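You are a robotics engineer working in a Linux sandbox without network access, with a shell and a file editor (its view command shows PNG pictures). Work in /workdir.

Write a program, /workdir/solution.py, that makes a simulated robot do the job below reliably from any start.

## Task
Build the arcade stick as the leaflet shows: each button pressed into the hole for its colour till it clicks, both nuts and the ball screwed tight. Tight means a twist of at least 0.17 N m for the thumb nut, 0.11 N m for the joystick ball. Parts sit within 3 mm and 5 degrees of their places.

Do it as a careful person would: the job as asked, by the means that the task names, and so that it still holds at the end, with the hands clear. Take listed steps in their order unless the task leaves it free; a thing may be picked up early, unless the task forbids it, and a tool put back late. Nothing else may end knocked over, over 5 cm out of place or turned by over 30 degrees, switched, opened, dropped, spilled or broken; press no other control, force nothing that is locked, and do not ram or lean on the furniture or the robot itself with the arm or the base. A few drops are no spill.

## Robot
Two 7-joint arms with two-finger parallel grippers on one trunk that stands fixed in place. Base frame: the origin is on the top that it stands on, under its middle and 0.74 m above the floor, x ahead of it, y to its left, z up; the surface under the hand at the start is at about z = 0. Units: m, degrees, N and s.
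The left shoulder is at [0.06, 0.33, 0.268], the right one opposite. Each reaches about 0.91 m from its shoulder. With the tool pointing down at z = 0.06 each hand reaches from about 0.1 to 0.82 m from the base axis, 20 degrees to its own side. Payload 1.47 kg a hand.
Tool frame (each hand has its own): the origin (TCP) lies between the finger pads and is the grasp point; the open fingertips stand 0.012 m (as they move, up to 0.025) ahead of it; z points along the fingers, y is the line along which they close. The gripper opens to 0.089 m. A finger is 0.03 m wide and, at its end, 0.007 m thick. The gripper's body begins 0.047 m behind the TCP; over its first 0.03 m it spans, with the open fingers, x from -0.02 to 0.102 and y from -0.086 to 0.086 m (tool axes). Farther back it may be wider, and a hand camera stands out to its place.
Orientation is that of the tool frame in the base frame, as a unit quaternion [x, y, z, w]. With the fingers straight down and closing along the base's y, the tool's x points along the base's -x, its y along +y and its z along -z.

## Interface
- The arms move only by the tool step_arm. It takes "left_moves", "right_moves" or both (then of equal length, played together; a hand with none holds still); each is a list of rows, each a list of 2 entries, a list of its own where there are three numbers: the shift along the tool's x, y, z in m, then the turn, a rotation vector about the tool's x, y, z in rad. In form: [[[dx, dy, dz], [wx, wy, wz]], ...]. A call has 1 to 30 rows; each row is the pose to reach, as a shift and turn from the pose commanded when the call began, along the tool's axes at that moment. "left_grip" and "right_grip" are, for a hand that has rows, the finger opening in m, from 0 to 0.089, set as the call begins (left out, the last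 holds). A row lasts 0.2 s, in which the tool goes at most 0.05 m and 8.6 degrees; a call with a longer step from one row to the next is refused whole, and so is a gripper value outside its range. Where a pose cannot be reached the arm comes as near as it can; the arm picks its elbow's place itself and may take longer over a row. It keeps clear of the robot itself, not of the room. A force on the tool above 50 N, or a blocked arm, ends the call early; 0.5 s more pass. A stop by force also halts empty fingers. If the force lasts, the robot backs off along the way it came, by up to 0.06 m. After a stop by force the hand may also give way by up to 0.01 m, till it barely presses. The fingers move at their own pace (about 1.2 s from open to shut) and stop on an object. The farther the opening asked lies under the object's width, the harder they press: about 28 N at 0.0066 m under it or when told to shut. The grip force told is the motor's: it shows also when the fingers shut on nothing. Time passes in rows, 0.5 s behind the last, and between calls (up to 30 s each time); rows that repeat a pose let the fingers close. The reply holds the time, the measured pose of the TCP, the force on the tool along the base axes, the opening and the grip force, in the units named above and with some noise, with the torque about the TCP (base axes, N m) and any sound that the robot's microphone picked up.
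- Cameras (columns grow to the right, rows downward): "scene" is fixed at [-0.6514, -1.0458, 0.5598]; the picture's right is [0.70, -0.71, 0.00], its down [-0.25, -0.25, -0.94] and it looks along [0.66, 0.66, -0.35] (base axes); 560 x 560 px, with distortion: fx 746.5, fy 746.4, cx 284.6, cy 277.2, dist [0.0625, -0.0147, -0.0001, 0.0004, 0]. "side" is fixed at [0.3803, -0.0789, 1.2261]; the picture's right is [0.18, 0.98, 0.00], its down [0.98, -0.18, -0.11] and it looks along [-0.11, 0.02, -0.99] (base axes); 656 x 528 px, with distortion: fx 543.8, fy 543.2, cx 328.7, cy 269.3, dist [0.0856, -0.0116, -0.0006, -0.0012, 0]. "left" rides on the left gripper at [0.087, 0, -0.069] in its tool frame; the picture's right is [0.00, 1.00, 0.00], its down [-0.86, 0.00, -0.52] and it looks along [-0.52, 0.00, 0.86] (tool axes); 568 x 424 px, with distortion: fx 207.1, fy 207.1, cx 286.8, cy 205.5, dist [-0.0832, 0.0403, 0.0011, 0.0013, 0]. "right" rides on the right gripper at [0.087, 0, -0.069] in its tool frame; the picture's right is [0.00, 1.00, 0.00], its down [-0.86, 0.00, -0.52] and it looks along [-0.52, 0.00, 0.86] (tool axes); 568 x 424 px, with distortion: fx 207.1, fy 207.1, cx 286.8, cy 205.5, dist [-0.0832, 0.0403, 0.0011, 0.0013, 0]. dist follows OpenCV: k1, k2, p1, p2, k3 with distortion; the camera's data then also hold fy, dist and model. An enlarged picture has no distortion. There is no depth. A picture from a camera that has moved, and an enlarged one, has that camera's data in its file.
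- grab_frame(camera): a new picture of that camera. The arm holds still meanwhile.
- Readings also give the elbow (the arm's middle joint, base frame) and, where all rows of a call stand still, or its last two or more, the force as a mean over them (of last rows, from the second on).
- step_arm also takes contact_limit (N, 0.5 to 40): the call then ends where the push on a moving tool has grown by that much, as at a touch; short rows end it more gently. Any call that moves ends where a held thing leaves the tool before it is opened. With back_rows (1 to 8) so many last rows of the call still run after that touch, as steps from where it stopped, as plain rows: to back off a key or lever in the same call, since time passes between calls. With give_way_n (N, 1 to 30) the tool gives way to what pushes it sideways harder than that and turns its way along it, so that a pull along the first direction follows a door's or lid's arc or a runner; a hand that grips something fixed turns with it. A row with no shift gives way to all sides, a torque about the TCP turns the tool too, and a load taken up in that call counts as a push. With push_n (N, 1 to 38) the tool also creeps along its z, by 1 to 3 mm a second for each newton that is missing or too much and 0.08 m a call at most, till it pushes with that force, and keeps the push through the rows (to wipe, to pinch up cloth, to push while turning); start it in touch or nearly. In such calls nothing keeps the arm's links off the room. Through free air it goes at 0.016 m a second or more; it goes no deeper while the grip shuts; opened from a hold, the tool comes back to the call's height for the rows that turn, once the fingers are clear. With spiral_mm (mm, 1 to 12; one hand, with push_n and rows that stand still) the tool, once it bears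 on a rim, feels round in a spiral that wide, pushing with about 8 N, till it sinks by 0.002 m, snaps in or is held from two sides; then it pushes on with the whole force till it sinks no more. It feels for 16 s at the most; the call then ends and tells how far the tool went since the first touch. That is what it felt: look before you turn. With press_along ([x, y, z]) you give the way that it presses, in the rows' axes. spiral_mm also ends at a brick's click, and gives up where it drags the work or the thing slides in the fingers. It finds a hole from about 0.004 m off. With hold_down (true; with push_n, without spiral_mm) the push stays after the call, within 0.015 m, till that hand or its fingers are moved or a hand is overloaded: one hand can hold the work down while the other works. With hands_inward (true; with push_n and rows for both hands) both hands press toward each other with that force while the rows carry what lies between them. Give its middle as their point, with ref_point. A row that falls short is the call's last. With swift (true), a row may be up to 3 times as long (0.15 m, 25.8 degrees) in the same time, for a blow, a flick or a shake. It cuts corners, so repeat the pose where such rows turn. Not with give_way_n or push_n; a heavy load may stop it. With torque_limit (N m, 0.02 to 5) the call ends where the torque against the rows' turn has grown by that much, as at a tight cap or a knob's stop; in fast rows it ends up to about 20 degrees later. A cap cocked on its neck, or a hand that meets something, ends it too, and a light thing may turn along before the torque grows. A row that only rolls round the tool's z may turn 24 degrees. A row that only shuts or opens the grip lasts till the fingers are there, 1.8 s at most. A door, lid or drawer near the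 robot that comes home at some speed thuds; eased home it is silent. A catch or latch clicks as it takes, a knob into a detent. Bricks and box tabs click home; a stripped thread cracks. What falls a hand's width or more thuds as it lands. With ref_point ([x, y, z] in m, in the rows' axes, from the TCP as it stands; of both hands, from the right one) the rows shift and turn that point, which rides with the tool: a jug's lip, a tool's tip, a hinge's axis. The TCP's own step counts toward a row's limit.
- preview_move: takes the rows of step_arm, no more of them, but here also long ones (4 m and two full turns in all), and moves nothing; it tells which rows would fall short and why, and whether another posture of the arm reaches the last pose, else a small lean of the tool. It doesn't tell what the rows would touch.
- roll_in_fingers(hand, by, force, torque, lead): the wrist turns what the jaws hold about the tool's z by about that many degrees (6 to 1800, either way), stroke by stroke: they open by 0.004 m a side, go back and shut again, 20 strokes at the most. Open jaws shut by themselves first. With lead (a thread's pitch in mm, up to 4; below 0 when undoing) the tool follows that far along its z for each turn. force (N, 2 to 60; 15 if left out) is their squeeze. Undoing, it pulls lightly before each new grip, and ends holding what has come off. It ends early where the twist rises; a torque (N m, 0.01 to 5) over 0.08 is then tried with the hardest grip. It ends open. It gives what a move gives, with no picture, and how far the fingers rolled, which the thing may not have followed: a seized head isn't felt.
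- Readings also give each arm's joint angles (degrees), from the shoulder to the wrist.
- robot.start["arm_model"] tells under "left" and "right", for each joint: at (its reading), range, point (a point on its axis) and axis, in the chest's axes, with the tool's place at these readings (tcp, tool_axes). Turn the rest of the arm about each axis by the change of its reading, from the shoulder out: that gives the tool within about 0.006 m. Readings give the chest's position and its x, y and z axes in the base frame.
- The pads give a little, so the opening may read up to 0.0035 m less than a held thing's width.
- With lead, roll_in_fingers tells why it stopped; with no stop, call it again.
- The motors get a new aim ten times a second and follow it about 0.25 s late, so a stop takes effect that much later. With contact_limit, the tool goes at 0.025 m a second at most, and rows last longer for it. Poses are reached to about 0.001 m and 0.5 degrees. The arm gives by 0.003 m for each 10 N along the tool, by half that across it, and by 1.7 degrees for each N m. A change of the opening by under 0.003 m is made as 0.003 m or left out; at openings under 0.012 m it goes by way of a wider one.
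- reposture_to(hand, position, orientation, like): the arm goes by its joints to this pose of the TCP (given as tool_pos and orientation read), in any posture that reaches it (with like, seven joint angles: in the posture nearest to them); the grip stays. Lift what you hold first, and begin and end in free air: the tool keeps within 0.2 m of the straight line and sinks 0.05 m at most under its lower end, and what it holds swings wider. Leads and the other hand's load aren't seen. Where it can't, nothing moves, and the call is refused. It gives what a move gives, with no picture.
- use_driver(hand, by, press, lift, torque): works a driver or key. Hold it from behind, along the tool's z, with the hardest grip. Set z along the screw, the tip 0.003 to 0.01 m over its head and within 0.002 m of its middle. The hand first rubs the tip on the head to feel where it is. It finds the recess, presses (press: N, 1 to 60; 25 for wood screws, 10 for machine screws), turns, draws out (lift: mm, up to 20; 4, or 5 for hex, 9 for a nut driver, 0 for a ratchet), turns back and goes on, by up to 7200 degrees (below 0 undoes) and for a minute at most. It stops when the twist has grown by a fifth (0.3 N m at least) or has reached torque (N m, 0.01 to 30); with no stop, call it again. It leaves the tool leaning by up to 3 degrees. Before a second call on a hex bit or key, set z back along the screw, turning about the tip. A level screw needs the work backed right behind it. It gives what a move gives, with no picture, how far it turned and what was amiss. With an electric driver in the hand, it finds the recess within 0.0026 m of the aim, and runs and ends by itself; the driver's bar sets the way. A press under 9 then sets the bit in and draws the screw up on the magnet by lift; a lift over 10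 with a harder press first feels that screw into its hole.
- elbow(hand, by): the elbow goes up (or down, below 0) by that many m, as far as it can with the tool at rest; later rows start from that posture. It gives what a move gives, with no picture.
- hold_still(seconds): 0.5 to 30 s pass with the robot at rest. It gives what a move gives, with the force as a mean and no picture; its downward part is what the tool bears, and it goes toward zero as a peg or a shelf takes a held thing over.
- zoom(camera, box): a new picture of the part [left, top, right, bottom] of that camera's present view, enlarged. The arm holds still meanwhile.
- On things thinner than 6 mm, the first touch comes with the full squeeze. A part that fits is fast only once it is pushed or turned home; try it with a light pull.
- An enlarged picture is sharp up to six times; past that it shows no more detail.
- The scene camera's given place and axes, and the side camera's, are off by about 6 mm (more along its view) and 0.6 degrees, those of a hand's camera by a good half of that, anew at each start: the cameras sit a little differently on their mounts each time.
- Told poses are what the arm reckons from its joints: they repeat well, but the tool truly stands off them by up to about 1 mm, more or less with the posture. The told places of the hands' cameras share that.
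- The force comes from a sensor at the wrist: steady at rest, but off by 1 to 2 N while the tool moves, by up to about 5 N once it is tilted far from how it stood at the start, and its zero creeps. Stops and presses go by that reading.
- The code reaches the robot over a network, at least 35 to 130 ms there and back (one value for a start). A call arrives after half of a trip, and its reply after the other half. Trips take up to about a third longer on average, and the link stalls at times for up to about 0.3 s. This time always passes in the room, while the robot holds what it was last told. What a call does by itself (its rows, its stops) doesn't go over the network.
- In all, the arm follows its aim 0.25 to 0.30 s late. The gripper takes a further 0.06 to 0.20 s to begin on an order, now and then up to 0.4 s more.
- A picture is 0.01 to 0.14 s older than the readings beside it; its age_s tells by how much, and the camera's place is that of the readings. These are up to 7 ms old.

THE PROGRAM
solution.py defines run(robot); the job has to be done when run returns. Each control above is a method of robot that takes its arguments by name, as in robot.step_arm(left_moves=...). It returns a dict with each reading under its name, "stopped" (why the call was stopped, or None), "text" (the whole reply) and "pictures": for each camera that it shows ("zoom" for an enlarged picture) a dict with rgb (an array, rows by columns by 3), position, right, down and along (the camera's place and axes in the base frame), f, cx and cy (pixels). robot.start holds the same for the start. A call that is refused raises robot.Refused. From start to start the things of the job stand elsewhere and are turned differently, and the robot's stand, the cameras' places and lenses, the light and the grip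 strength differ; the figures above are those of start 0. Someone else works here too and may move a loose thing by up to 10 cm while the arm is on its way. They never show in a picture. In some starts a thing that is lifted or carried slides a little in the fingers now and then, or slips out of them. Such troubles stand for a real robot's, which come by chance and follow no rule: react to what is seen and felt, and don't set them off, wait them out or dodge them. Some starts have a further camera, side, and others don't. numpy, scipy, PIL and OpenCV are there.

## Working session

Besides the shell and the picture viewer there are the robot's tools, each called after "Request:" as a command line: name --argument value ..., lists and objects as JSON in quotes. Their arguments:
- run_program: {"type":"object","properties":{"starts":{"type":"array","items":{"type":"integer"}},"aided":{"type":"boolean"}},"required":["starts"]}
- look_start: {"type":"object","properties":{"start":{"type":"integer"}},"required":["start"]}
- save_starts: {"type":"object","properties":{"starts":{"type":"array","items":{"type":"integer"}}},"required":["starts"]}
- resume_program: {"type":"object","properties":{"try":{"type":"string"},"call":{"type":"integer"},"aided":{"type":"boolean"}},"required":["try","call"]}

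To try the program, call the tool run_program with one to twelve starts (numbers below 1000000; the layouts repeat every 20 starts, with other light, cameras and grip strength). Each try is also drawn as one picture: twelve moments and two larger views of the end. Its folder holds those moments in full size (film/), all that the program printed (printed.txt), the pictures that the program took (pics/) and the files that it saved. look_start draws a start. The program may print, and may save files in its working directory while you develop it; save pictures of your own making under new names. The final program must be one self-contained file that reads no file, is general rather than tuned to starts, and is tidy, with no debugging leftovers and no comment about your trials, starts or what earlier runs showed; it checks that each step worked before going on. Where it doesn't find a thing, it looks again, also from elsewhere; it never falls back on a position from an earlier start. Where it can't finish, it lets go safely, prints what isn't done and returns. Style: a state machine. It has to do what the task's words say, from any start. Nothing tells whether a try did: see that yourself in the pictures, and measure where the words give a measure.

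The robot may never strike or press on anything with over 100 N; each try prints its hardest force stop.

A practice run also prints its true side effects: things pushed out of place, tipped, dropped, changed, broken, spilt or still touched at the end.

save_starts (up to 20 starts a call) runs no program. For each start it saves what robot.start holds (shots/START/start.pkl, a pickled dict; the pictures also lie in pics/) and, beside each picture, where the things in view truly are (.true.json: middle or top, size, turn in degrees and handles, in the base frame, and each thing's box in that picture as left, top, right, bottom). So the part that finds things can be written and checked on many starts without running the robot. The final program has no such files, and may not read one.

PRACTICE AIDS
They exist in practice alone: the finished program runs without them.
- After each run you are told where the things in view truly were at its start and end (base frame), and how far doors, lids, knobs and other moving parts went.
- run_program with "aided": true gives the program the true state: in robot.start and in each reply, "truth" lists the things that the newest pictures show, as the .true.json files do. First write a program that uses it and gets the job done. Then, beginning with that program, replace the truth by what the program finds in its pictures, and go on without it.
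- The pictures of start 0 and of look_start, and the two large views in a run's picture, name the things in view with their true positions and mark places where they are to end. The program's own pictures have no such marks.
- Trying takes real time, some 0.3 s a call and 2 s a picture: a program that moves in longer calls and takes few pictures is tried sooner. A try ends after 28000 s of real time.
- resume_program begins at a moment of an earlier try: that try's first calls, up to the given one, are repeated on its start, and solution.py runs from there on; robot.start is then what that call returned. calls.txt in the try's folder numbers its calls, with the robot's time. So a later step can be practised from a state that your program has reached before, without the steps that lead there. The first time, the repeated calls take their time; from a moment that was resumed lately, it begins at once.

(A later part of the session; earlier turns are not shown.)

```bash
cd /workdir && cat src/s8_job.py
```

```text
# ---------------------------------------------------------------- the job

class State(Enum):
    PREPARE = auto()
    CALIBRATE = auto()
    SURVEY = auto()
    MAKE_ROOM = auto()
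    CHOOSE = auto()
    SEARCH = auto()
    FIND_BORE = auto()
    APPROACH = auto()
    LOCATE = auto()
    PICK = auto()
    CARRY = auto()
    SET_DOWN = auto()
    ALIGN = auto()
    INSERT = auto()
    LOWER = auto()
    PRESS = auto()
    THREAD = auto()
    TIGHTEN = auto()
    COME_BACK = auto()
    CHECK = auto()
    RECOVER = auto()
    STOP = auto()
    DONE = auto()


# Heights of a part's foot over its seat in mm: for each look on its way in, and once it has entered.
WAY_IN = {BOARD: ([16], 1.8), JOYSTICK: ([14], 2.5), PANEL: ([48, 19], 2.5), THUMB_NUT: ([15], 6.5),
          SHAFT_SLEEVE: ([47], 2.5), DUST_WASHER: ([42, 28], 2.5), BALL: ([13], 4.8),
          **{kind: ([26], 16) for kind in (START, *BUTTONS.values())}}
# Flat parts with little play: how high over the seat they meet an edge, and the shifts that are tried there (mm, degrees).
CLOSE_FITS = {PANEL: (14, [(0, 0, 0), (0, 0.8, 0), (0, -0.8, 0), (0.8, 0, 0), (-0.8, 0, 0), (0, 0, 0.3), (0, 0, -0.3)]),
              DUST_WASHER: (24, [(0, 0, 0)] + [(*radius * about_z(angle)[:2, 0], 0)
                                               for radius, step in ((0.8, 60), (1.5, 30), (2.2, 20)) for angle in range(0, 360, step)])}
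STUD_BERTH = 0.152  # from an arm's base; nearer to it the hand has little room to turn
PATIENCE = 14


class Job:
    """The state machine. Each state is a method that returns the next state; any Trouble leads to RECOVER."""

    def __init__(self, robot):
        self.arms = [Arm(robot, name) for name in ("left", "right")]
        self.scene = Scene([arm.base for arm in self.arms])
        self.planner = Planner(self.arms, self.scene)
        self.pilot = Pilot(self.planner)
        self.scout = Scout(self.pilot)
        self.state, self.interrupted = State.PREPARE, None
        self.troubles = 0
        self.steps = []
        self.part = self.move = None
        self.grip = None  # the tool's pose in the frame of the held part
        self.goal = None  # where that part is to go; in the case's frame if it is a seat
        self.tries = self.detours = 0  # in this grip: at the seat, and to another place
        self.last_seen = None  # where the part of this step was last
        self.panel_rest = None  # where the panel lay
        self.ball_is_askew = False

    def run(self):
        while self.state is not State.DONE:
            try:
                self.state = getattr(self, self.state.name.lower())()
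            except Trouble as trouble:
                print(f"{self.state.name}: {trouble}")
                if self.state not in (State.RECOVER, State.COME_BACK):
                    self.interrupted = self.state
                self.state = State.RECOVER

    @property
    def arm(self):
        return self.move.arm

    @property
    def kind(self):
        return self.part.kind

    @property
    def step(self):
        return self.steps[len(self.scene.seated)]

    @property
    def held(self):
        """The pose of the part in the hand."""
        return self.arm.tool @ self.grip.inverse()

    @property
    def holds(self):
        """Whether the fingers are shut on the part, and not on something else."""
        return self.arm.holds and abs(self.arm.width - self.move.grasp.width) < 4 * MM

    @property
    def target(self):
        return self.scene.case @ self.goal if self.move.seats else self.goal

    @property
    def height(self):
        """Of the held part over its target."""
        return self.held.p[2] - self.target.p[2]

    # ------------------------------------------------------------ getting to know the table

    def prepare(self):
        for arm in self.arms:
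            azimuth, radius, _ = arm.bearing(arm.aim)
            arm.move(Pose(arm.polar(azimuth, min(radius, 0.38), LOOKOUT_Z).p, arm.aim.R))
        for arm, side in zip(self.arms, (1, -1)):
            for azimuth in (-65, -35, -80, -10):
                if self.pilot.visit(arm, arm.polar(side * azimuth, 0.36, LOOKOUT_Z, 0, 22)):
                    self.scene.case = find_case(arm.look())
                    if self.scene.case is not None:
                        return State.CALIBRATE
        raise Trouble("the case is not in sight")

    def calibrate(self):
        """Each camera's offset and colour cast, from views all round the case."""
        for arm in self.arms:
            azimuth, radius, _ = arm.bearing(self.scene.case)
            radius = np.clip(radius, 0.27, 0.56)
            while gap(arm.polar(azimuth, radius, 0).p, self.planner.other(arm).base) < 0.28:
                radius -= 0.02
            views = []
            for turn, z in ((0, 0.24), (120, 0.24), (60, 0.15), (-60, 0.15), (-120, 0.24), (90, 0.2), (-90, 0.2)):
                lookout = arm.polar(azimuth, radius, z, turn)
                if len(views) < 5 + self.troubles and self.pilot.visit(arm, lookout, at_once=bool(views)):
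                    views.append(arm.look())
            arm.mount, self.scene.case = measure_mount(views, self.scene.case)
            arm.gains = table_gains(views, self.scene.case)
        self.scene.erase(self.scene.case, [CASE])
        return State.SURVEY

    def survey(self):
        for arm in self.arms[::-1]:
            for lookout in self.scout.lookouts(arm):
                if self.pilot.visit(arm, lookout):
                    self.scout.look(arm)
        if self.scout.hues is None and not self.scout.search(lambda: self.scout.hues, self.scene.case.p):
            print("The leaflet's colour plan can't be read.")
            return State.STOP
        self.steps = leaflet_steps(self.scout.hues)
        return State.MAKE_ROOM

    def make_room(self):
        """Slides the case out by its far wall if a stud stands too near an arm's base for the hand to turn there."""
        scene = self.scene
        studs = [scene.case @ step.pose for step in self.steps if step.kind is THUMB_NUT]
        radius, arm = min(((gap(stud.p, arm.base), arm) for stud in studs for arm in self.arms), key=lambda entry: entry[0])
        if radius > STUD_BERTH - 8 * MM:
            return State.CHOOSE
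        wall = min((pinch(tool_at([0, 77 * MM, 32 * MM], yaw), 6 * MM) for yaw in (0, 180)),
                   key=lambda grasp: abs(arm.bearing(scene.case @ grasp.tool)[2]))
        self.pilot.travel(arm, scene.case @ wall.tool, 90 * MM, opening=wall.opening)
        self.measure_case([arm.look()])
        arm.move((scene.case @ wall.tool).raised(30 * MM))
        if arm.feel(scene.case @ wall.tool, 6):
            arm.grip(0)
            moved = scene.case @ flat(0, min(STUD_BERTH - radius, 30 * MM), 0) @ wall.tool
            arm.glide([arm.aim.raised(5 * MM), moved.raised(5 * MM), moved], contact_limit=35)
            scene.case = flat(*(arm.tool @ wall.tool.inverse()).p[:2], scene.case.p[2], scene.case.yaw)
            arm.grip(wall.opening)
        arm.move(arm.aim.raised(90 * MM), speed=0.1)
        self.measure_case([arm.look()])
        return State.CHOOSE

    def search(self):
        """Looks for the part of this step: round where it was last, and everywhere if no other of its kind is at hand."""
        kind, scout = self.step.kind, self.scout
        scout.lost, scout.dismissed = kind, []
        if self.last_seen is not None:
            scout.search_round(Part(kind, self.scene.case @ self.step.pose), self.last_seen)
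        if not self.candidates() and not scout.search(self.candidates, self.scene.case.p if self.last_seen is None else self.last_seen):
            print(f"No {kind.name} is to be found.")
            return State.STOP
        return State.FIND_BORE if kind is BALL else State.CHOOSE

    def find_bore(self):
        """A ball that hides its bore counts as upright; if that has proved wrong, it is given a quarter turn."""
        ball = self.candidates()[0]
        if not self.scout.find_bore(ball) and self.ball_is_askew:
            ball.pose = Pose(ball.pose(2 * BALL_CENTRE), tipped(0, 180))
        self.ball_is_askew = False
        return State.CHOOSE

    # ------------------------------------------------------------ fetching a part

    def choose(self):
        if len(self.scene.seated) == len(self.steps):
            return State.STOP
        parts, seat = self.candidates(), self.scene.case @ self.step.pose
        if not parts:
            return State.SEARCH
        if self.step.kind in LAID_IN and self.sits(parts[0].pose, self.step.kind, seat):
            self.scene.loose.remove(parts[0])
            return self.next_step()
        parts = [part for part in parts if self.scene.over_case(part.pose.p)] or parts
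        hides_its_seat = self.step.kind is PANEL and self.scene.over_case(parts[0].pose.p)
        plans = [(self.planner.plan(part, self.panel_rest if hides_its_seat else seat, not hides_its_seat), part) for part in parts]
        plans = [(move, part) for move, part in plans if move is not None]
        if not plans:
            self.scene.loose = [part for part in self.scene.loose if part not in parts]
            self.last_seen, self.planner.failed = parts[0].pose.p, []
            raise Trouble(f"no grip brings the {self.step.kind.name} to its seat")
        self.move, self.part = min(plans, key=lambda plan: plan[0].cost)
        self.part.pose, self.last_seen = self.move.start, self.move.start.p
        self.goal = self.scene.case.inverse() @ self.move.goal if self.move.seats else self.move.goal
        return State.APPROACH

    def approach(self):
        arm, grasp = self.arm, self.move.grasp
        if self.kind is PANEL and self.move.seats:
            self.panel_rest = self.part.pose
            self.sight_studs()
        height = (60 if self.kind is PANEL else 90) * MM
        self.pilot.travel(arm, self.part.pose @ grasp.tool, height, grasp.stance, opening=grasp.opening)
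        return State.LOCATE

    def locate(self):
        """Looks round, and measures the part from two heights."""
        kind, part = self.kind, self.part
        self.scout.look(self.arm)
        blockers = self.scene.assembly()
        views = [self.close_up(part.pose, 20 * MM)]
        guesses = either_way(part.pose) if kind in (BOARD, PANEL) else [part.pose]
        fit = best_fit(kind.model, guesses, views, lying_freedom(kind, part.pose), 6 * MM, blockers)
        if fit.support > 0.5 and difference(fit.pose, part.pose)[1] > 90:
            part.pose = fit.pose
            return State.CHOOSE
        if fit.support > 0.5:
            self.arm.move((fit.pose @ self.move.grasp.tool).raised((25 if kind is PANEL else 35) * MM), contact_limit=8)
            views.append(self.close_up(fit.pose, 12 * MM))
            fit = fit_model(kind.model, fit.pose, views, lying_freedom(kind, part.pose), 2.5 * MM, blockers)
        self.scene.loose = [other for other in self.scene.loose if other is not part]
        if fit.support <= 0.5:
            raise Trouble(f"the {kind.name} is not where it was")
        part.pose = fit.pose
        return State.PICK

    def pick(self):
        arm, grasp = self.arm, self.move.grasp
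        tool, load = self.part.pose @ grasp.tool, arm.reading("ft_force")[2]
        if not arm.feel(tool, 6) and difference(arm.tool, tool)[0] > 2 * MM:
            raise Trouble(f"the fingers met something on their way to the {self.kind.name}")
        arm.grip(grasp.shut)
        if not arm.holds or abs(arm.width - grasp.width) > 6 * MM:
            raise Trouble(f"the fingers did not close on the {self.kind.name} as meant")
        self.tries, self.detours, grasp.width = 0, 0, arm.width
        if on_thread(self.part, self.target) and self.is_fast():
            self.grip = grasp.tool
            return State.TIGHTEN
        if not arm.feel(arm.aim.raised((7 if self.kind in SMALL_KINDS else 12) * MM), 12) or arm.reading("ft_force")[2] < load - 7:
            raise Trouble(f"the {self.kind.name} does not come up freely")
        self.grip = grasp.tool
        self.measure_grip([self.close_up(self.held, 12 * MM)])
        return State.CARRY

    def carry(self):
        height = WAY_IN[self.kind][0][0] if self.move.seats else 14
        self.pilot.travel(self.arm, self.target @ self.grip, height * MM, self.move.grasp.stance, (self.part, self.grip))
        return State.ALIGN if self.move.seats else State.SET_DOWN

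    def set_down(self):
        self.arm.feel((self.target @ self.grip).raised(-8 * MM), 4)
        self.expect_hold()
        self.last_seen = self.held(self.kind.middle)
        self.let_go()
        return State.SEARCH

    # ------------------------------------------------------------ putting it in

    def align(self):
        """Measures the seat and the part in the hand, and centres the one over the other."""
        for height in WAY_IN[self.kind][0]:
            self.arm.move((self.target @ self.grip).raised(height * MM), speed=0.05)
            self.expect_hold()
            if self.kind is PANEL:
                self.measure_grip(self.stud_views(self.held))
            else:
                views = [self.arm.look(), self.arm.zoom(np.vstack([self.held(self.kind.skin), self.target.p]), 20 * MM)]
                self.measure_grip(views[1:])
                self.measure_case(views)
            if gap(self.held.p, self.target.p) > 6 * MM:
                return State.CARRY
            self.arm.move((self.target @ self.grip).raised((height - 2) * MM), speed=0.03)
        return State.LOWER if self.kind in CLOSE_FITS else State.INSERT

    def lower(self):
        """A push on an edge would tip a flat part in the fingers, so the way in is sought by light touches."""
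        arm, firm = self.arm, self.arm.width
        edge, shifts = CLOSE_FITS[self.kind]
        for x, y, yaw in shifts:
            if self.sinks(self.target @ flat(x * MM, y * MM, 0, yaw) @ self.grip, edge):
                arm.feel(arm.aim.raised(-edge * MM), 4)
                return State.CHECK
            if not self.holds or arm.width < firm - 2 * MM:
                break
        return State.CHECK if self.kind is PANEL else State.INSERT

    def insert(self):
        arm, entered = self.arm, WAY_IN[self.kind][1] * MM
        self.tries += 1
        arm.clicks = 0
        arm.feel((self.target @ self.grip).raised(-4 * MM), 5)
        self.expect_hold()
        if self.height > entered:
            arm.push([arm.aim] * 3, 8, spiral_mm=2.5)
            self.expect_hold()
        if self.height > entered:
            raise Trouble(f"the {self.kind.name} stands {self.height / MM:.1f} mm over its seat")
        return State.CHECK if self.kind in LAID_IN else State.THREAD if self.kind in TIGHT else State.PRESS

    def press(self):
        for force in (14, 22, 30, 38, 38):
            if not self.arm.clicks:
                self.arm.push([self.arm.aim] * 8, force, give_way_n=3)
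        if not self.arm.clicks and not self.is_fast():
            raise Trouble(f"the {self.kind.name} does not click")
        return State.CHECK

    def thread(self):
        """Turns the part under a light push, stroke by stroke, till its thread has caught."""
        arm, turned = self.arm, 0
        while turned < 640:
            if not arm.holds:
                self.turn_back(look=True)
                arm.grip(0)
                self.expect_hold()
            axis, stroke = Pose([self.grip.inverse().p[0], 0, 0]), self.stroke()
            arm.push([arm.aim @ axis @ flat(0, 0, 0, turn) @ axis.inverse() for turn in range(8, stroke + 1, 8)], 4)
            turned += stroke
            if self.is_fast():
                return State.TIGHTEN
            arm.feel(arm.aim.raised(-12 * MM), 3)
            arm.grip(self.move.grasp.width + 10 * MM)
        arm.grip(0)
        raise Trouble(f"the thread of the {self.kind.name} does not catch")

    def tighten(self):
        strokes = []
        while sum(strokes) < 4000:
            self.turn_back(look=len(strokes) % 3 == 0)
            strokes.append(self.stroke())
            if self.arm.roll(strokes[-1], TIGHT[self.kind]):
                return State.CHECK
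        raise Trouble(f"the {self.kind.name} does not get tight")

    def come_back(self):
        """Leaves a part on its thread and returns to it in a fresh posture."""
        arm, grasp = self.arm, self.move.grasp
        part = flat(*self.target.p[:2], np.clip(self.held.p[2] - self.target.p[2], 0, 5 * MM) + self.target.p[2], self.target.yaw)
        arm.grip(grasp.width + 10 * MM)
        self.pilot.travel(arm, part @ grasp.tool, 35 * MM, grasp.stance, opening=grasp.opening)
        self.centre_on(part)
        return self.interrupted

    def check(self):
        """Lets go and sees whether the part sits in its seat; where it doesn't show well, from other sides too."""
        arm, kind = self.arm, self.kind
        self.let_go()
        self.last_seen = self.target.p
        for lookout in [None] + self.scout.lookouts_over(self.target.p, arm):
            if lookout is None or self.pilot.visit(arm, lookout):
                if lookout is not None and kind is not PANEL:
                    self.measure_case([arm.look()])
                view = self.close_up(self.target, 20 * MM)
                fit = fit_model(kind.model, self.target, [view], lying_freedom(kind, self.target), 4 * MM, self.scene.assembly())
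                if fit.support > 0.3 and self.sits(fit.pose, kind, self.target):
                    return self.next_step()
        raise Trouble(f"the {kind.name} does not sit in its seat")

    # ------------------------------------------------------------ when something goes wrong, and the end

    def recover(self):
        self.troubles += 1
        if self.troubles > PATIENCE:
            return State.STOP
        if self.interrupted in (State.PREPARE, State.CALIBRATE):
            return State.PREPARE
        if not self.steps:
            return State.SURVEY
        if self.interrupted in (State.MAKE_ROOM, State.CHOOSE, State.SEARCH, State.FIND_BORE):
            return State.CHOOSE
        arm = self.arm
        if self.grip is None:
            if self.interrupted in (State.APPROACH, State.LOCATE, State.PICK):
                self.planner.failed.append((arm, self.part.pose @ self.move.grasp.tool))
        elif self.interrupted is State.TIGHTEN or self.interrupted is State.THREAD and not arm.holds:
            return State.COME_BACK
        elif self.holds and self.back_off():
            return self.retreat()
        else:
            self.last_seen, self.grip = self.held(self.kind.middle), None
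        if arm.width < self.move.grasp.opening - 5 * MM:
            arm.grip(max(arm.width + 4 * MM, release_opening(self.kind, self.move.grasp)))
        arm.glide([arm.aim.raised(np.clip(0.14 - arm.aim.p[2], 0.005, 0.06))], speed=0.1)
        return State.SEARCH if self.scene.lacks(self.kind) else State.CHOOSE

    def back_off(self):
        """Lifts the held part clear of its seat; tells whether it came up."""
        over_seat = self.move.seats and gap(self.held.p, self.target.p) < 20 * MM
        rise = WAY_IN[self.kind][0][0] * MM - self.height if over_seat else 0.0
        return self.arm.feel(self.arm.aim.raised(max(rise, 6 * MM)), 8) and self.holds

    def retreat(self):
        """With the part still in the hand: tries its seat again, or puts it down for a new grip."""
        arm = self.arm
        at_seat = self.interrupted in (State.INSERT, State.PRESS, State.THREAD)
        if at_seat and self.tries < 3:
            return State.ALIGN
        self.detours += 1
        if self.detours > 2:
            self.goal = self.held.raised(-self.held.p[2])
            return State.SET_DOWN
        self.ball_is_askew = at_seat and self.kind is BALL
        self.planner.failed.append((arm, self.target @ self.grip))
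        rest = self.panel_rest if self.kind is PANEL else self.planner.rest_near(self.part, arm, self.move.grasp)
        self.move, self.goal = replace(self.move, seats=False), rest
        return State.CARRY

    def stop(self):
        for arm in self.arms:
            try:
                if arm.holds:
                    arm.feel(arm.aim.raised(-arm.aim.p[2]), 4)
                    arm.grip(arm.width + 10 * MM)
                self.pilot.park(arm)
            except Trouble as trouble:
                print(f"STOP: {trouble}")
        missing = [step.kind.name for step in self.steps[len(self.scene.seated):]] if self.steps else ["every part"]
        print("Not done: " + ", ".join(missing) if missing else "The arcade stick is built.")
        return State.DONE

    # ------------------------------------------------------------ what several states do

    def candidates(self):
        return [part for part in self.scene.loose if part.kind is self.step.kind]

    @staticmethod
    def sits(pose, kind, seat):
        """Whether a part at that pose is in its seat."""
        distance, angle = min((difference(pose, same) for same in kind.same_poses(seat)), key=lambda apart: apart[1])
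        return distance < 3.5 * MM and (pose.tilt if kind in SMALL_KINDS else angle) < 4

    def next_step(self):
        self.scene.seated.append(self.step)
        self.troubles, self.planner.failed, self.last_seen, self.scout.lost = 0, [], None, None
        return State.CHOOSE

    def close_up(self, pose, margin):
        return self.arm.look() if self.kind is PANEL else self.arm.zoom(pose(self.kind.skin), margin)

    def expect_hold(self):
        if not self.holds:
            raise Trouble(f"the {self.kind.name} has left the fingers")

    def measure_grip(self, views):
        """Where the part sits in the fingers; a round one counts as tilted only if that fits clearly better."""
        self.expect_hold()
        guess, kind, blockers = self.held, self.kind, self.scene.assembly()
        if kind in SMALL_KINDS:
            guess = self.arm.tool @ Pose(self.grip.p, self.move.grasp.tool.R).inverse()
            fit = fit_model(kind.model, guess, views, freedom((4, 0.7, 3), (0, 0, 0)), 5 * MM, blockers)
            if kind is not BALL:
                tilted = fit_model(kind.model, self.held, views, freedom((4, 0.7, 3), (0, 8, 0)), 5 * MM, blockers)
                if difference(tilted.pose, guess)[1] > 3 and tilted.count > 1.15 * fit.count:
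                    fit = tilted
        else:
            fit = fit_model(kind.model, guess, views, freedom((4, 4, 4), (3, 3, 3)), 5 * MM, blockers)
        if fit.support >= 0.4:
            self.grip = fit.pose.inverse() @ self.arm.tool
        elif self.move.seats:
            raise Trouble(f"the {kind.name} doesn't sit in the fingers as it should")

    def measure_case(self, views):
        """By its rim and floor while it is open, later by the panel; if it has been moved, all round its place."""
        scene = self.scene
        model, level = (panel_model, PANEL_Z * MM) if scene.covered else (case_model, 0.0)
        blockers = [body for body in scene.assembly()[1:] if body[1] is not PANEL.hull]
        blockers += [(self.held, self.kind.hull)] if self.grip is not None else []
        guess = flat(*scene.case.p[:2], level, scene.case.yaw)
        fit = fit_model(model, guess, views, freedom((3, 3, 2), (0, 0, 1)), 4 * MM, blockers)
        if fit.support < 0.35:
            shifts = itertools.product(np.arange(-0.1, 0.11, 0.02), repeat=2)
            guesses = [guess @ flat(*shift) for shift in shifts]
            fit = best_fit(model, guesses, views[:1], freedom((10, 10, 1), (0, 0, 5)), 12 * MM, blockers)
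        if fit.support < 0.35:
            raise Trouble("the case is not where it was")
        scene.case = fit.pose.raised(-level)

    def sight_studs(self):
        """The panel will hide its seat: so that is measured first, from where the hand will hold the panel over it."""
        arm, grasp, scene = self.arm, self.move.grasp, self.scene
        self.pilot.travel(arm, self.target @ grasp.tool, 60 * MM, grasp.stance, opening=grasp.opening)
        self.measure_case([arm.look()])
        arm.move((self.target @ grasp.tool).raised(WAY_IN[PANEL][0][-1] * MM), contact_limit=8)
        fit = fit_model(case_model, scene.case, self.stud_views(self.target), freedom((3, 3, 3), (1, 1, 1)), 2.5 * MM, scene.assembly()[1:])
        if fit.support > 0.5:
            self.goal = scene.case.inverse() @ fit.pose @ self.step.pose

    def sinks(self, seated, edge):
        """Lowers the tool toward seated a millimetre at a time; tells whether it passes that height without a touch."""
        arm, start = self.arm, seated.raised((edge + 3) * MM)
        arm.move(arm.aim.raised(start.p[2] - arm.aim.p[2]), start, speed=0.02)
        width, load = arm.width, arm.reading("ft_force")[2]
        return all(arm.play([seated.raised(height * MM)] * 3) and abs(arm.width - width) < 0.4 * MM
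                   and arm.reading("ft_force")[2] < load + 1.5 for height in range(edge + 1, edge - 5, -1))

    def stud_views(self, panel):
        return [self.arm.look()] + [self.arm.zoom(panel(HOLES[at].skin()), 35 * MM) for at in STUDS_AT]

    def is_fast(self):
        """Whether the held part stays in its seat under a light pull."""
        came_off = any(self.arm.feel(self.arm.aim.raised(5 * MM), 4) for _ in range(2))
        self.expect_hold()
        return not came_off

    def turn_back(self, look):
        """Opens the fingers and takes them back for a new stroke."""
        arm = self.arm
        if arm.holds:
            arm.grip(self.move.grasp.width + 10 * MM)
        arm.spin(arm.room_to_spin(wrap(self.target.yaw - tool_yaw(arm.aim) - 135) + 135))
        if abs(arm.reading("joint angles")[2]) > 35 and self.move.grasp.stance == USUAL:
            arm.raise_elbow()
        if look:
            self.centre_on(flat(*self.held.p, tool_yaw(arm.aim)))

    def stroke(self):
        """How far the hand can screw on from where it stands."""
        degrees = round(-self.arm.room_to_spin(-THREAD_STROKE))
        if degrees < 24:
            raise Trouble(f"the hand has no room to turn the {self.kind.name}")
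        return degrees

    def centre_on(self, guess):
        """Sets the open fingers round the part that stands on its thread."""
        fit = fit_model(self.kind.model, guess, [self.close_up(guess, 12 * MM)], freedom((2, 2, 2), (0, 0, 0)), 4 * MM)
        if fit.support < 0.5:
            self.grip = None
            raise Trouble(f"the {self.kind.name} is not on its thread")
        self.grip = self.move.grasp.tool
        self.arm.feel(fit.pose @ self.grip, 6)

    def let_go(self):
        self.arm.grip(max(self.arm.width, release_opening(self.kind, self.move.grasp)))
        self.grip = None
        self.arm.glide([self.arm.aim.raised((45 if self.kind in SMALL_KINDS else 80) * MM)], speed=0.1)


def run(robot):
    Job(robot).run()
```

```bash
cd /workdir && cat src/s4_see.py src/s5_scene.py
```

```text
# ---------------------------------------------------------------- finding things in pictures

class Grid:
    """Square cells on the table; rows run along y and columns along x."""

    def __init__(self, low, high, step):
        self.low, self.step = np.array(low[:2], float), step
        self.xy = np.stack(np.meshgrid(*(np.arange(a, b, step) for a, b in zip(low[:2], high[:2]))), axis=-1)

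    def points(self, z=0.0):
        return np.dstack([self.xy, np.full(self.xy.shape[:2], z)])

    def place(self, column, row):
        return self.low + np.array([column, row]) * self.step

    def picture(self, view, z):
        """What the view shows of the level plane at height z, and which cells it sees."""
        points = self.points(z)
        return view.colours(view.project(points)), view.sees(points)

    def cells(self, points):
        """The column and row under each point."""
        return np.int32(np.clip(np.round((points[..., :2] - self.low) / self.step), 0, np.array(self.xy.shape[1::-1]) - 1))

    def read(self, image, points):
        cells = self.cells(points)
        return image[cells[..., 1], cells[..., 0]]

    def paint(self, image, points, value, margin=0.0):
        """Sets the cells under the hull of the points, and a margin round it."""
        hull = cv2.convexHull(self.cells(points))
        cv2.fillConvexPoly(image, hull, float(value))
        cv2.polylines(image, [hull], True, float(value), 1 + int(2 * margin / self.step))

    def cheapest_way(self, cost, start, end):
        """The places along the way between two points that has the least sum of cost."""
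        index = np.arange(cost.size).reshape(cost.shape)
        links = [(index[:, 1:], index[:, :-1], 1.0), (index[1:], index[:-1], 1.0),
                 (index[1:, 1:], index[:-1, :-1], 1.41), (index[1:, :-1], index[:-1, 1:], 1.41)]
        graph = sum(csr_matrix(((cost.flat[a] + cost.flat[b]).ravel() * length, (a.ravel(), b.ravel())), (cost.size,) * 2)
                    for a, b, length in links)
        onward = csgraph.dijkstra(graph, False, self.read(index, end), return_predecessors=True)[1]
        way = [self.read(index, start)]
        while onward[way[-1]] >= 0:
            way.append(onward[way[-1]])
        return self.xy.reshape(-1, 2)[way]


def disc(radius):
    return cv2.getStructuringElement(cv2.MORPH_ELLIPSE, (2 * int(radius) + 1,) * 2)


def find_case(view, near=None):
    """The empty case, by the black rails and pocket on its floor."""
    centre, reach = (view.pose.p, 0.42) if near is None else (near.p, 0.17)
    grid = Grid(centre - reach, centre + reach, 2 * MM)
    rgb, seen = grid.picture(view, 11 * MM)
    lines = cv2.morphologyEx(np.log(rgb.mean(axis=-1) + 8), cv2.MORPH_BLACKHAT, disc(4))
    lines = cv2.GaussianBlur(np.minimum(lines, 0.6) * seen, (0, 0), 1.2)
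    cells = Grid((-0.124, -0.124), (0.125, 0.125), grid.step).points()
    best = (-1.0, None)
    for yaw in np.arange(0, 360, 3) if near is None else near.yaw + np.arange(-3, 4, 1.5):
        local = cells @ about_z(yaw)
        black = POCKET.covers(local) & ~POCKET_INSIDE.covers(local) | RAILS[0].covers(local) | RAILS[1].covers(local)
        floor = np.float32(CASE_INSIDE.covers(local, -14 * MM))
        pattern = cv2.GaussianBlur(np.float32(black), (0, 0), 1.2)
        pattern = (pattern - np.average(pattern, weights=floor)) * floor
        energy = cv2.matchTemplate(lines ** 2, floor, cv2.TM_CCORR) + 5
        score = cv2.matchTemplate(lines, pattern / np.linalg.norm(pattern), cv2.TM_CCORR) / np.sqrt(energy)
        _, top, _, cell = cv2.minMaxLoc(score)
        if top > best[0]:
            best = (top, flat(*grid.place(*cell) - cells[0, 0, :2], 0, yaw))
    fit = fit_model(case_model, best[1], [view], freedom((6, 6, 10), (0, 0, 4)))
    return fit.pose if fit.support > 0.75 and fit.count > 150 else None


def measure_mount(views, near):
    """The camera's offset on its mount and the case's pose, from views of the case from all sides."""
    seen = [(view, find_case(view, near)) for view in views]
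    seen = [(view, pose) for view, pose in seen if pose is not None]
    if len(seen) < 4:
        raise Trouble("the case is not seen from enough sides")
    equations = np.concatenate([np.hstack([-view.told.R, np.eye(3)[:, :2]]) for view, _ in seen])
    x = np.linalg.lstsq(equations, np.concatenate([pose.p for _, pose in seen]), rcond=None)[0]
    fit = fit_model(case_model, flat(*x[3:], 0, seen[0][1].yaw), [view for view, _ in seen],
                    freedom((5, 5, 0), (0, 0, 3)), 2.5 * MM, mount=np.concatenate([x[:3], np.zeros(3)]))
    if fit.support < 0.7:
        raise Trouble("the views of the case don't agree")
    return fit.mount, fit.pose


def table_gains(views, case):
    """The gains that give the table round the case its standard colour."""
    grid = Grid(case.p - [0.15, 0.35, 0], case.p + [0.25, 0.35, 0], 5 * MM)
    rgb = np.concatenate([rgb[seen] for rgb, seen in (grid.picture(view, 0.0) for view in views)])
    r, g, b = rgb.T
    wood = rgb[(r > g) & (g > b) & (b < 0.75 * r) & (r > 60)]
    shares = np.median(wood / wood.mean(axis=1, keepdims=True), axis=0)
    return TABLE_RGB / (shares * np.median(wood))


def patches(view, hue, z, radius=0.45):
    """The outlines, as rectangles (pose, length, width), of what has this hue in the plane at height z."""
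    grid = Grid(view.pose.p - radius, view.pose.p + radius, 2 * MM)
    rgb, seen = grid.picture(view, z)
    mask = cv2.morphologyEx(np.uint8(hue_masks(rgb)[hue] & seen), cv2.MORPH_OPEN, disc(2))
    found = []
    for outline in cv2.findContours(mask, cv2.RETR_EXTERNAL, cv2.CHAIN_APPROX_SIMPLE)[0]:
        centre, (a, b), angle = cv2.minAreaRect(outline)
        found.append((flat(*grid.place(*centre), z, angle + 90 * (b > a)), max(a, b) * grid.step, min(a, b) * grid.step))
    return found


def best_fit(model, guesses, views, sigma, reach, blockers=()):
    fits = (fit_model(model, guess, views, sigma, reach, blockers) for guess in guesses)
    return max(fits, key=lambda fit: fit.count, default=Fit(Pose(), 0.0, 0))


def either_way(pose):
    return [pose, pose @ flat(0, 0, 0, 180)]


def lying_freedom(kind, pose):
    """How far a part at rest may be from where it is thought to be."""
    spin = 0 if kind in SMALL_KINDS else 4
    if kind is BOARD or 2 < pose.tilt < 178:
        return freedom((5, 5, 5), (5, 5, spin))
    return freedom((5, 5, 3), (0, 0, spin))


def find_plate(kind, view, heights, askew):
    """The panel or the board, by its hue and size. It lies about level at one of these heights, or may lie askew."""
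    size = 2 * kind.hull[0].half
    tips = [(0, 0)] + askew * [(0, 15), (0, -15), (15, 0), (-15, 0)]
    guesses = [guess @ Pose(R=rotation(np.radians([*tip, 0])))
               for z in heights for pose, *sides in patches(view, kind.hue, z * MM)
               if np.all(np.abs(sides / size - 1) < (0.25 if askew else 0.14))
               for guess in either_way(pose) for tip in tips]
    tilt = 8 * (askew or kind is BOARD)
    return best_fit(kind.model, guesses, [view], freedom((8, 8, 8), (tilt, tilt, 5)), (12 if askew else 8) * MM)


def woodiness(rgb):
    """Above zero for wood and below it for paper, metal and plastic; glare cools both."""
    return chroma(rgb)[..., 0] - 0.2 + 0.00065 * rgb.mean(axis=-1)


def wood_mask(rgb):
    rough = cv2.morphologyEx(np.log(rgb.mean(axis=-1) + 8), cv2.MORPH_GRADIENT, disc(2)) > 0.3
    rgb = cv2.GaussianBlur(rgb, (0, 0), 0.8)
    return (woodiness(rgb) > 0.01) & np.all(np.abs(chroma(rgb)) < [0.36, 0.04], axis=-1) & ~rough


def blob_masks(rgb, on_table):
    """What may be a part of each hue; grey stands for white, metal and black."""
    masks = hue_masks(rgb)
    plain = masks["grey"] | masks["wood"]
    warmth, greenness = np.moveaxis(chroma(rgb), -1, 0)
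    masks["red"] |= (warmth > 0.1) & (greenness < -0.05) & ~masks["orange"]
    masks["wood"] = plain & (woodiness(rgb) > 0) & ~masks["red"]
    masks["grey"] = plain & ~masks["wood"] & ~masks["red"]
    if not on_table:
        level = np.log(rgb.mean(axis=-1) + 8)
        masks["grey"] &= cv2.morphologyEx(level, cv2.MORPH_TOPHAT, disc(12)) > 0.25
    return masks


def blobs(view, grid, level, bodies):
    """Patches of one hue on the table or on the panel, other than these bodies, as (hue, place, area in square mm)."""
    z = level + (3 if level else 15) * MM
    rgb, seen = grid.picture(view, z)
    grown = [(pose, [solid.grown(2 * MM) for solid in solids]) for pose, solids in bodies]
    free = seen & ~behind(grid.points(z), view.pose.p, grown)
    masks = blob_masks(rgb, on_table=level == 0)
    for hue in ("orange", "teal", "purple", "red", "grey"):
        count, labels, stats, centres = cv2.connectedComponentsWithStats(
            cv2.morphologyEx(np.uint8(masks[hue] & free), cv2.MORPH_OPEN, disc(2)))
        for k in range(1, count):
            area = stats[k, cv2.CC_STAT_AREA] * 4
            if not {"red": 100, "grey": 250}.get(hue, 400) < area < (6000 if hue == "grey" else 3000):
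                continue
            blob = np.uint8(labels == k)
            ring = cv2.dilate(blob, disc(6)) > cv2.dilate(blob, disc(2))
            if seen[ring].mean() > 0.9 and (level > 0 or (masks["wood"] | ~free)[ring].mean() > 0.4):
                yield hue, np.append(grid.place(*centres[k]), z), area


def attitudes(kind):
    """Groups of (yaw, tilt) in which a part may rest, the likeliest first, each with a weight."""
    if kind is JOYSTICK:
        return [(1.0, [(yaw, 0) for yaw in range(0, 90, 15)])]
    if kind is BALL:
        return [(1.0, [(0, 0)])]
    two_ended = kind not in (SHAFT_SLEEVE, DUST_WASHER)
    return [(1.0, [(0, 0)] + two_ended * [(0, 180)]),
            (0.9, [(yaw, kind.lying) for yaw in range(0, 360 if two_ended else 180, 20)]),
            (0.8, [(yaw, tilt) for yaw in range(0, 360, 30) for tilt in (25, 55) + two_ended * (125, 155)])]


def rest_freedom(kind, tilt):
    if tilt == kind.lying:
        return freedom((2, 6, 6), (15, 2, 0))
    askew = 15 * (tilt % 180 > 0)
    return freedom((6, 6, 5 if askew else 2), (askew, askew, 10 * (kind is JOYSTICK)))


def identify(view, place, levels, lost, blockers=()):
    """The part that an enlarged view shows at that place, or None.

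    levels holds the kinds that it may be, with the heights that they may rest on. Only the lost kind may have toppled."""
    best, best_score = None, 0.45 if lost in levels and lost.hue != "grey" else 0.6
    for group, kind in itertools.product(range(3), levels):
        for weight, ways in attitudes(kind)[group:group + 1] if group == 0 or kind is lost else []:
            for (yaw, tilt), level in itertools.product(ways, levels[kind]):
                if weight <= best_score:
                    break
                guess = kind.resting(UP * level * MM, yaw, tilt)
                shown = guess(kind.middle)[2] + (4 * MM if kind in (THUMB_NUT, JOYSTICK) else 0)
                guess = guess.shifted(view.on_plane(view.project(place), shown) * [1, 1, 0])
                fit = fit_model(kind.model, guess, [view], rest_freedom(kind, tilt), 7 * MM, blockers)
                if fit.count > 20 and fit.support * weight > best_score:
                    best, best_score = Part(kind, fit.pose), fit.support * weight
    return best


def likeliest(model, guesses, view):
    """Slides each guess about, to where its outline matches the view best; gives the best of them."""
    shifts = Grid((-0.06, -0.06), (0.061, 0.061), 4 * MM).points().reshape(-1, 3)
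    ranked = []
    for guess in guesses:
        slides, drops = view.project(guess.p + shifts) - view.project(guess.p), []
        for edges in model(guess.inverse()(view.pose.p)):
            pixels, _, normals, scale = (column[edges.valid] for column in crossings(view, guess, edges))
            if len(pixels):
                across = pixels[:, None] + (normals * scale[:, None])[:, None] * np.array([[-4], [4]]) * MM
                level = edges.contrast(view.colours(across + slides[:, None, None]))
                drop = level[:, :, 0] - level[:, :, 1]
                drops.append(np.linalg.norm(drop, axis=-1) if drop.ndim == 3 else drop)
        scores = np.clip(np.hstack(drops), 0, 8).mean(axis=1)
        ranked.append((scores.max(), guess.shifted(shifts[scores.argmax()])))
    return [guess for _, guess in sorted(ranked, key=lambda entry: -entry[0])[:12]]


def find_fallen(kind, views, near, blockers):
    """The best fit of a large part that has fallen near that place and may lie in any attitude."""
    place = np.append(near[:2], FLOOR_Z * MM)
    guesses = [kind.resting(place, yaw, tilt) for tilt in range(0, 91, 15) for yaw in range(0, 360 if tilt else 90, 15)]
    guesses = [guess for view in views for guess in likeliest(kind.model, guesses, view)]
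    return best_fit(kind.model, guesses, views, freedom((8, 8, 8), (12, 12, 12)), 8 * MM, blockers)


def ball_attitude(view, pose):
    """The ball's pose as its bore tells it, or None if the bore doesn't show."""
    centre = pose(BALL_CENTRE)
    directions = unit(np.random.default_rng(0).normal(size=(6000, 3)))
    directions = directions[directions @ unit(view.pose.p - centre) > 0.3]
    points = centre + directions * BALL_CENTRE[2]
    red = view.colours(view.project(points))[:, 0]
    bore = view.sees(points) & (red < 0.45 * np.median(red))
    axis = -unit(directions[bore].sum(axis=0))
    if bore.sum() < 20 or np.mean(directions[bore] @ -axis > np.cos(0.3)) < 0.8:
        return None
    R = tipped(heading(axis), np.degrees(np.arccos(axis[2])))
    return Pose(centre - R @ BALL_CENTRE, R)


def leaflet_plans(view):
    """The corners of each dark patch with teal in it that may be the leaflet's plan of the panel."""
    level = view.rgb.mean(axis=-1)
    dark_print = (level < 0.5 * cv2.morphologyEx(level, cv2.MORPH_CLOSE, np.ones((71, 71)))) & (woodiness(view.rgb) < 0)
    teal = hue_masks(view.rgb)["teal"]
    mask = cv2.morphologyEx(np.uint8(dark_print | teal), cv2.MORPH_OPEN, disc(1))
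    for outline in cv2.findContours(mask, cv2.RETR_EXTERNAL, cv2.CHAIN_APPROX_SIMPLE)[0]:
        x, y, width, height = cv2.boundingRect(outline)
        corners = view.on_plane(cv2.boxPoints(cv2.minAreaRect(outline)), 50 * MM)
        if (cv2.contourArea(outline) > 1000 and teal[y:y + height, x:x + width].sum() > 10
                and gap(corners[0], corners[2]) < 0.25 and view.sees(corners).all()):
            yield corners


def read_plan(view):
    """The hues of the buttons, in the order of BUTTONS_AT, from an enlarged view of the plan; or None."""
    level = np.uint8(np.clip(cv2.GaussianBlur(view.rgb, (0, 0), 1.5).mean(axis=-1), 0, 255))
    mask = cv2.morphologyEx(cv2.threshold(level, 0, 1, cv2.THRESH_BINARY_INV | cv2.THRESH_OTSU)[1], cv2.MORPH_OPEN, disc(5))
    plate = np.float32([[-140, 80], [140, 80], [140, -80], [-140, -80]])
    ring = Cylinder(0, 0, 12, 0, 0, 12).rim()[0]
    spots = np.float32([ring + at for at in [SHAFT_AT, START_AT] + BUTTONS_AT])
    for outline in cv2.findContours(mask, cv2.RETR_EXTERNAL, cv2.CHAIN_APPROX_SIMPLE)[0]:
        hull = cv2.convexHull(outline)
        quad = np.float32(cv2.approxPolyDP(hull, 0.04 * cv2.arcLength(hull, True), True)[:, 0])
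        for turn in range(4) if len(quad) == 4 else []:
            pixels = cv2.perspectiveTransform(spots, cv2.getPerspectiveTransform(plate, np.roll(quad, turn, axis=0)))
            masks = hue_masks(view.colours(pixels))
            hues = [next((hue for hue in masks if masks[hue][k].mean() > 0.8), None) for k in range(len(spots))]
            if hues[:2] == ["red", "red"] and all(hues.count(hue) == 2 for hue in BUTTONS):
                return hues[2:]
    return None


# ---------------------------------------------------------------- what stands where

LEVELS = np.array([0, 10, 20, 30, 40, 50, 65, 80, 100, 125, 150, 200]) * MM
STAND_Z = 30 * MM  # the wooden stands of the parts are lower than this
ARM_BASE = [cylinder(0, 0, 130, 0, 15), cylinder(0, 0, 100, 0, 350), box(-75, 0, 70, 70, 0, 70)]
POLE = [cylinder(0, 0, 110, 0, 15), box(-30, 0, 130, 60, 0, 70), cylinder(0, 0, 40, 0, 900)]
CASE_HULL = ([box(0, 0, 280, 160, 0, FLOOR_Z)] + POSTS + [cylinder(*at, 6, RIM_Z, STUD_Z) for at in STUDS_AT]
             + [box(137 * side, 0, 6, 160, 0, RIM_Z) for side in (1, -1)]
             + [box(0, 77 * side, 280, 6, 0, RIM_Z) for side in (1, -1)]
             + [POCKET] + [cylinder(x, 28, 5, FLOOR_Z, 20.5) for x in (-22, 102)])


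class Scene:
    """The case, the loose and the seated parts, and bounds on the height of everything else."""

    def __init__(self, bases):
        self.grid = Grid((-0.25, -1.1), (0.95, 1.1), 4 * MM)
        self.heights = np.full(self.grid.xy.shape[:2], LEVELS[-1])  # of what isn't wood
        self.votes = np.zeros(self.heights.shape)  # above 0 where the wood is the table's, not a stand's
        self.room = None
        self.robot = [(Pose(base), ARM_BASE) for base in bases] + [(Pose(), POLE)]
        for body in self.robot:
            self.erase(*body)
        self.case = None
        self.loose = []
        self.seated = []

    @property
    def covered(self):
        return any(part.kind is PANEL for part in self.seated)

    def lacks(self, kind):
        return sum(part.kind is kind for part in self.loose + self.seated) < KIT[kind]

    def over_case(self, point):
        return CASE.covers(self.case.inverse()(point))

    def is_seated(self, part):
        """Whether what was taken for that part is a button or a nut in its seat."""
        middle = self.case.inverse()(part.pose(part.kind.middle))
        return any(gap(other.pose.p, middle) < 10 * MM for other in self.seated if other.kind not in LAID_IN)

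    def carve(self, view):
        """Nothing is higher than a ray that reaches the wood. The stands' wood is redder than the table's."""
        pixels = np.stack(np.meshgrid(*(np.arange(0, size, 4) + 1.5 for size in view.size)), axis=-1)
        clear = cv2.resize(np.uint8(view.sees(view.on_plane(pixels, 0))), view.size, interpolation=cv2.INTER_NEAREST)
        wood = cv2.erode(np.uint8(wood_mask(view.rgb)) & cv2.erode(clear, disc(4)), disc(1))
        vote = wood * np.clip((chroma(cv2.GaussianBlur(view.rgb, (0, 0), 1.5))[..., 1] - 0.007) / 0.005, -1, 1)
        for z in LEVELS[::-1]:
            pixels = np.float32(view.project(self.grid.points(z)))
            free = cv2.remap(wood, pixels, None, cv2.INTER_NEAREST) > 0
            self.heights[free] = np.minimum(self.heights[free], z)
        self.votes += cv2.remap(vote, pixels, None, cv2.INTER_NEAREST)
        self.room = None

    def erase(self, pose, solids):
        """A known body takes the place of the heights round it."""
        points = pose(np.concatenate([solid.skin() for solid in solids]))
        self.grid.paint(self.heights, points, 0, 20 * MM)
        if points[:, 2].min() < 4 * MM and solids is not BOARD.hull:
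            self.grid.paint(self.votes, points, 10, 14 * MM)
        self.room = None

    def add(self, part):
        middle = part.pose(part.kind.middle)
        self.loose = [other for other in self.loose if other.kind.radius > 2 * part.kind.radius
                      or gap(other.pose(other.kind.middle), middle) > 15 * MM] + [part]
        self.erase(*part.body)

    def assembly(self):
        """The bodies of the case and of the parts in their seats."""
        if self.case is None:
            return []
        return [(self.case, CASE_HULL)] + [(self.case @ part.pose, part.kind.hull) for part in self.seated]

    def bodies(self, but=None):
        closed = [(self.case, [CASE])] if self.covered else []
        return self.robot + self.assembly() + closed + [part.body for part in self.loose if part is not but]

    def clearance(self, points, bodies):
        """How far each set of points, along the last but one axis, is from the bodies and from unknown things."""
        if self.room is None:
            self.room = np.dstack([cv2.distanceTransform(np.uint8(self.heights < z), cv2.DIST_L2, 3)
                                   for z in LEVELS[1:]]) * self.grid.step
        unknown = np.maximum(self.grid.read(self.room, points), points[..., 2:] - LEVELS[1:]).min(axis=-1)
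        known = np.full(unknown.shape, 0.1)
        for pose, solids in bodies:
            near = gap(points, pose.p) < 0.22
            local = pose.inverse()(points[near])
            for solid in solids:
                known[near] = np.minimum(known[near], solid.distance(local))
        return known.min(axis=-1), unknown.min(axis=-1)

    def tops(self, but=None):
        """The height of what stands on each cell; an empty hole in the panel counts as a deep pit."""
        tops = np.zeros(self.heights.shape)
        skins = [pose(solid.skin()) for pose, solids in self.bodies(but) for solid in solids]
        for points in sorted(skins, key=lambda points: points[:, 2].max()):
            self.grid.paint(tops, points, points[:, 2].max())
        unknown = np.maximum(self.heights, STAND_Z * (self.votes <= 0))
        tops = np.maximum(tops, cv2.morphologyEx(unknown, cv2.MORPH_OPEN, np.ones((3, 3))))
        for at in [START_AT] + BUTTONS_AT if self.covered else []:
            if self.grid.read(tops, self.case(np.array([*at, 0]) * MM)) < (PANEL_Z + 4) * MM:
                self.grid.paint(tops, self.case(HOLES[at].skin()), -0.05)
        return tops

    def free_places(self, radius, but):
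        """Places on the bare table with that much room round them, and how much more they have."""
        room = cv2.distanceTransform(np.uint8(self.tops(but) == 0), cv2.DIST_L2, 3)[::5, ::5] * self.grid.step - radius
        return self.grid.points()[::5, ::5][room > 0], room[room > 0]
```

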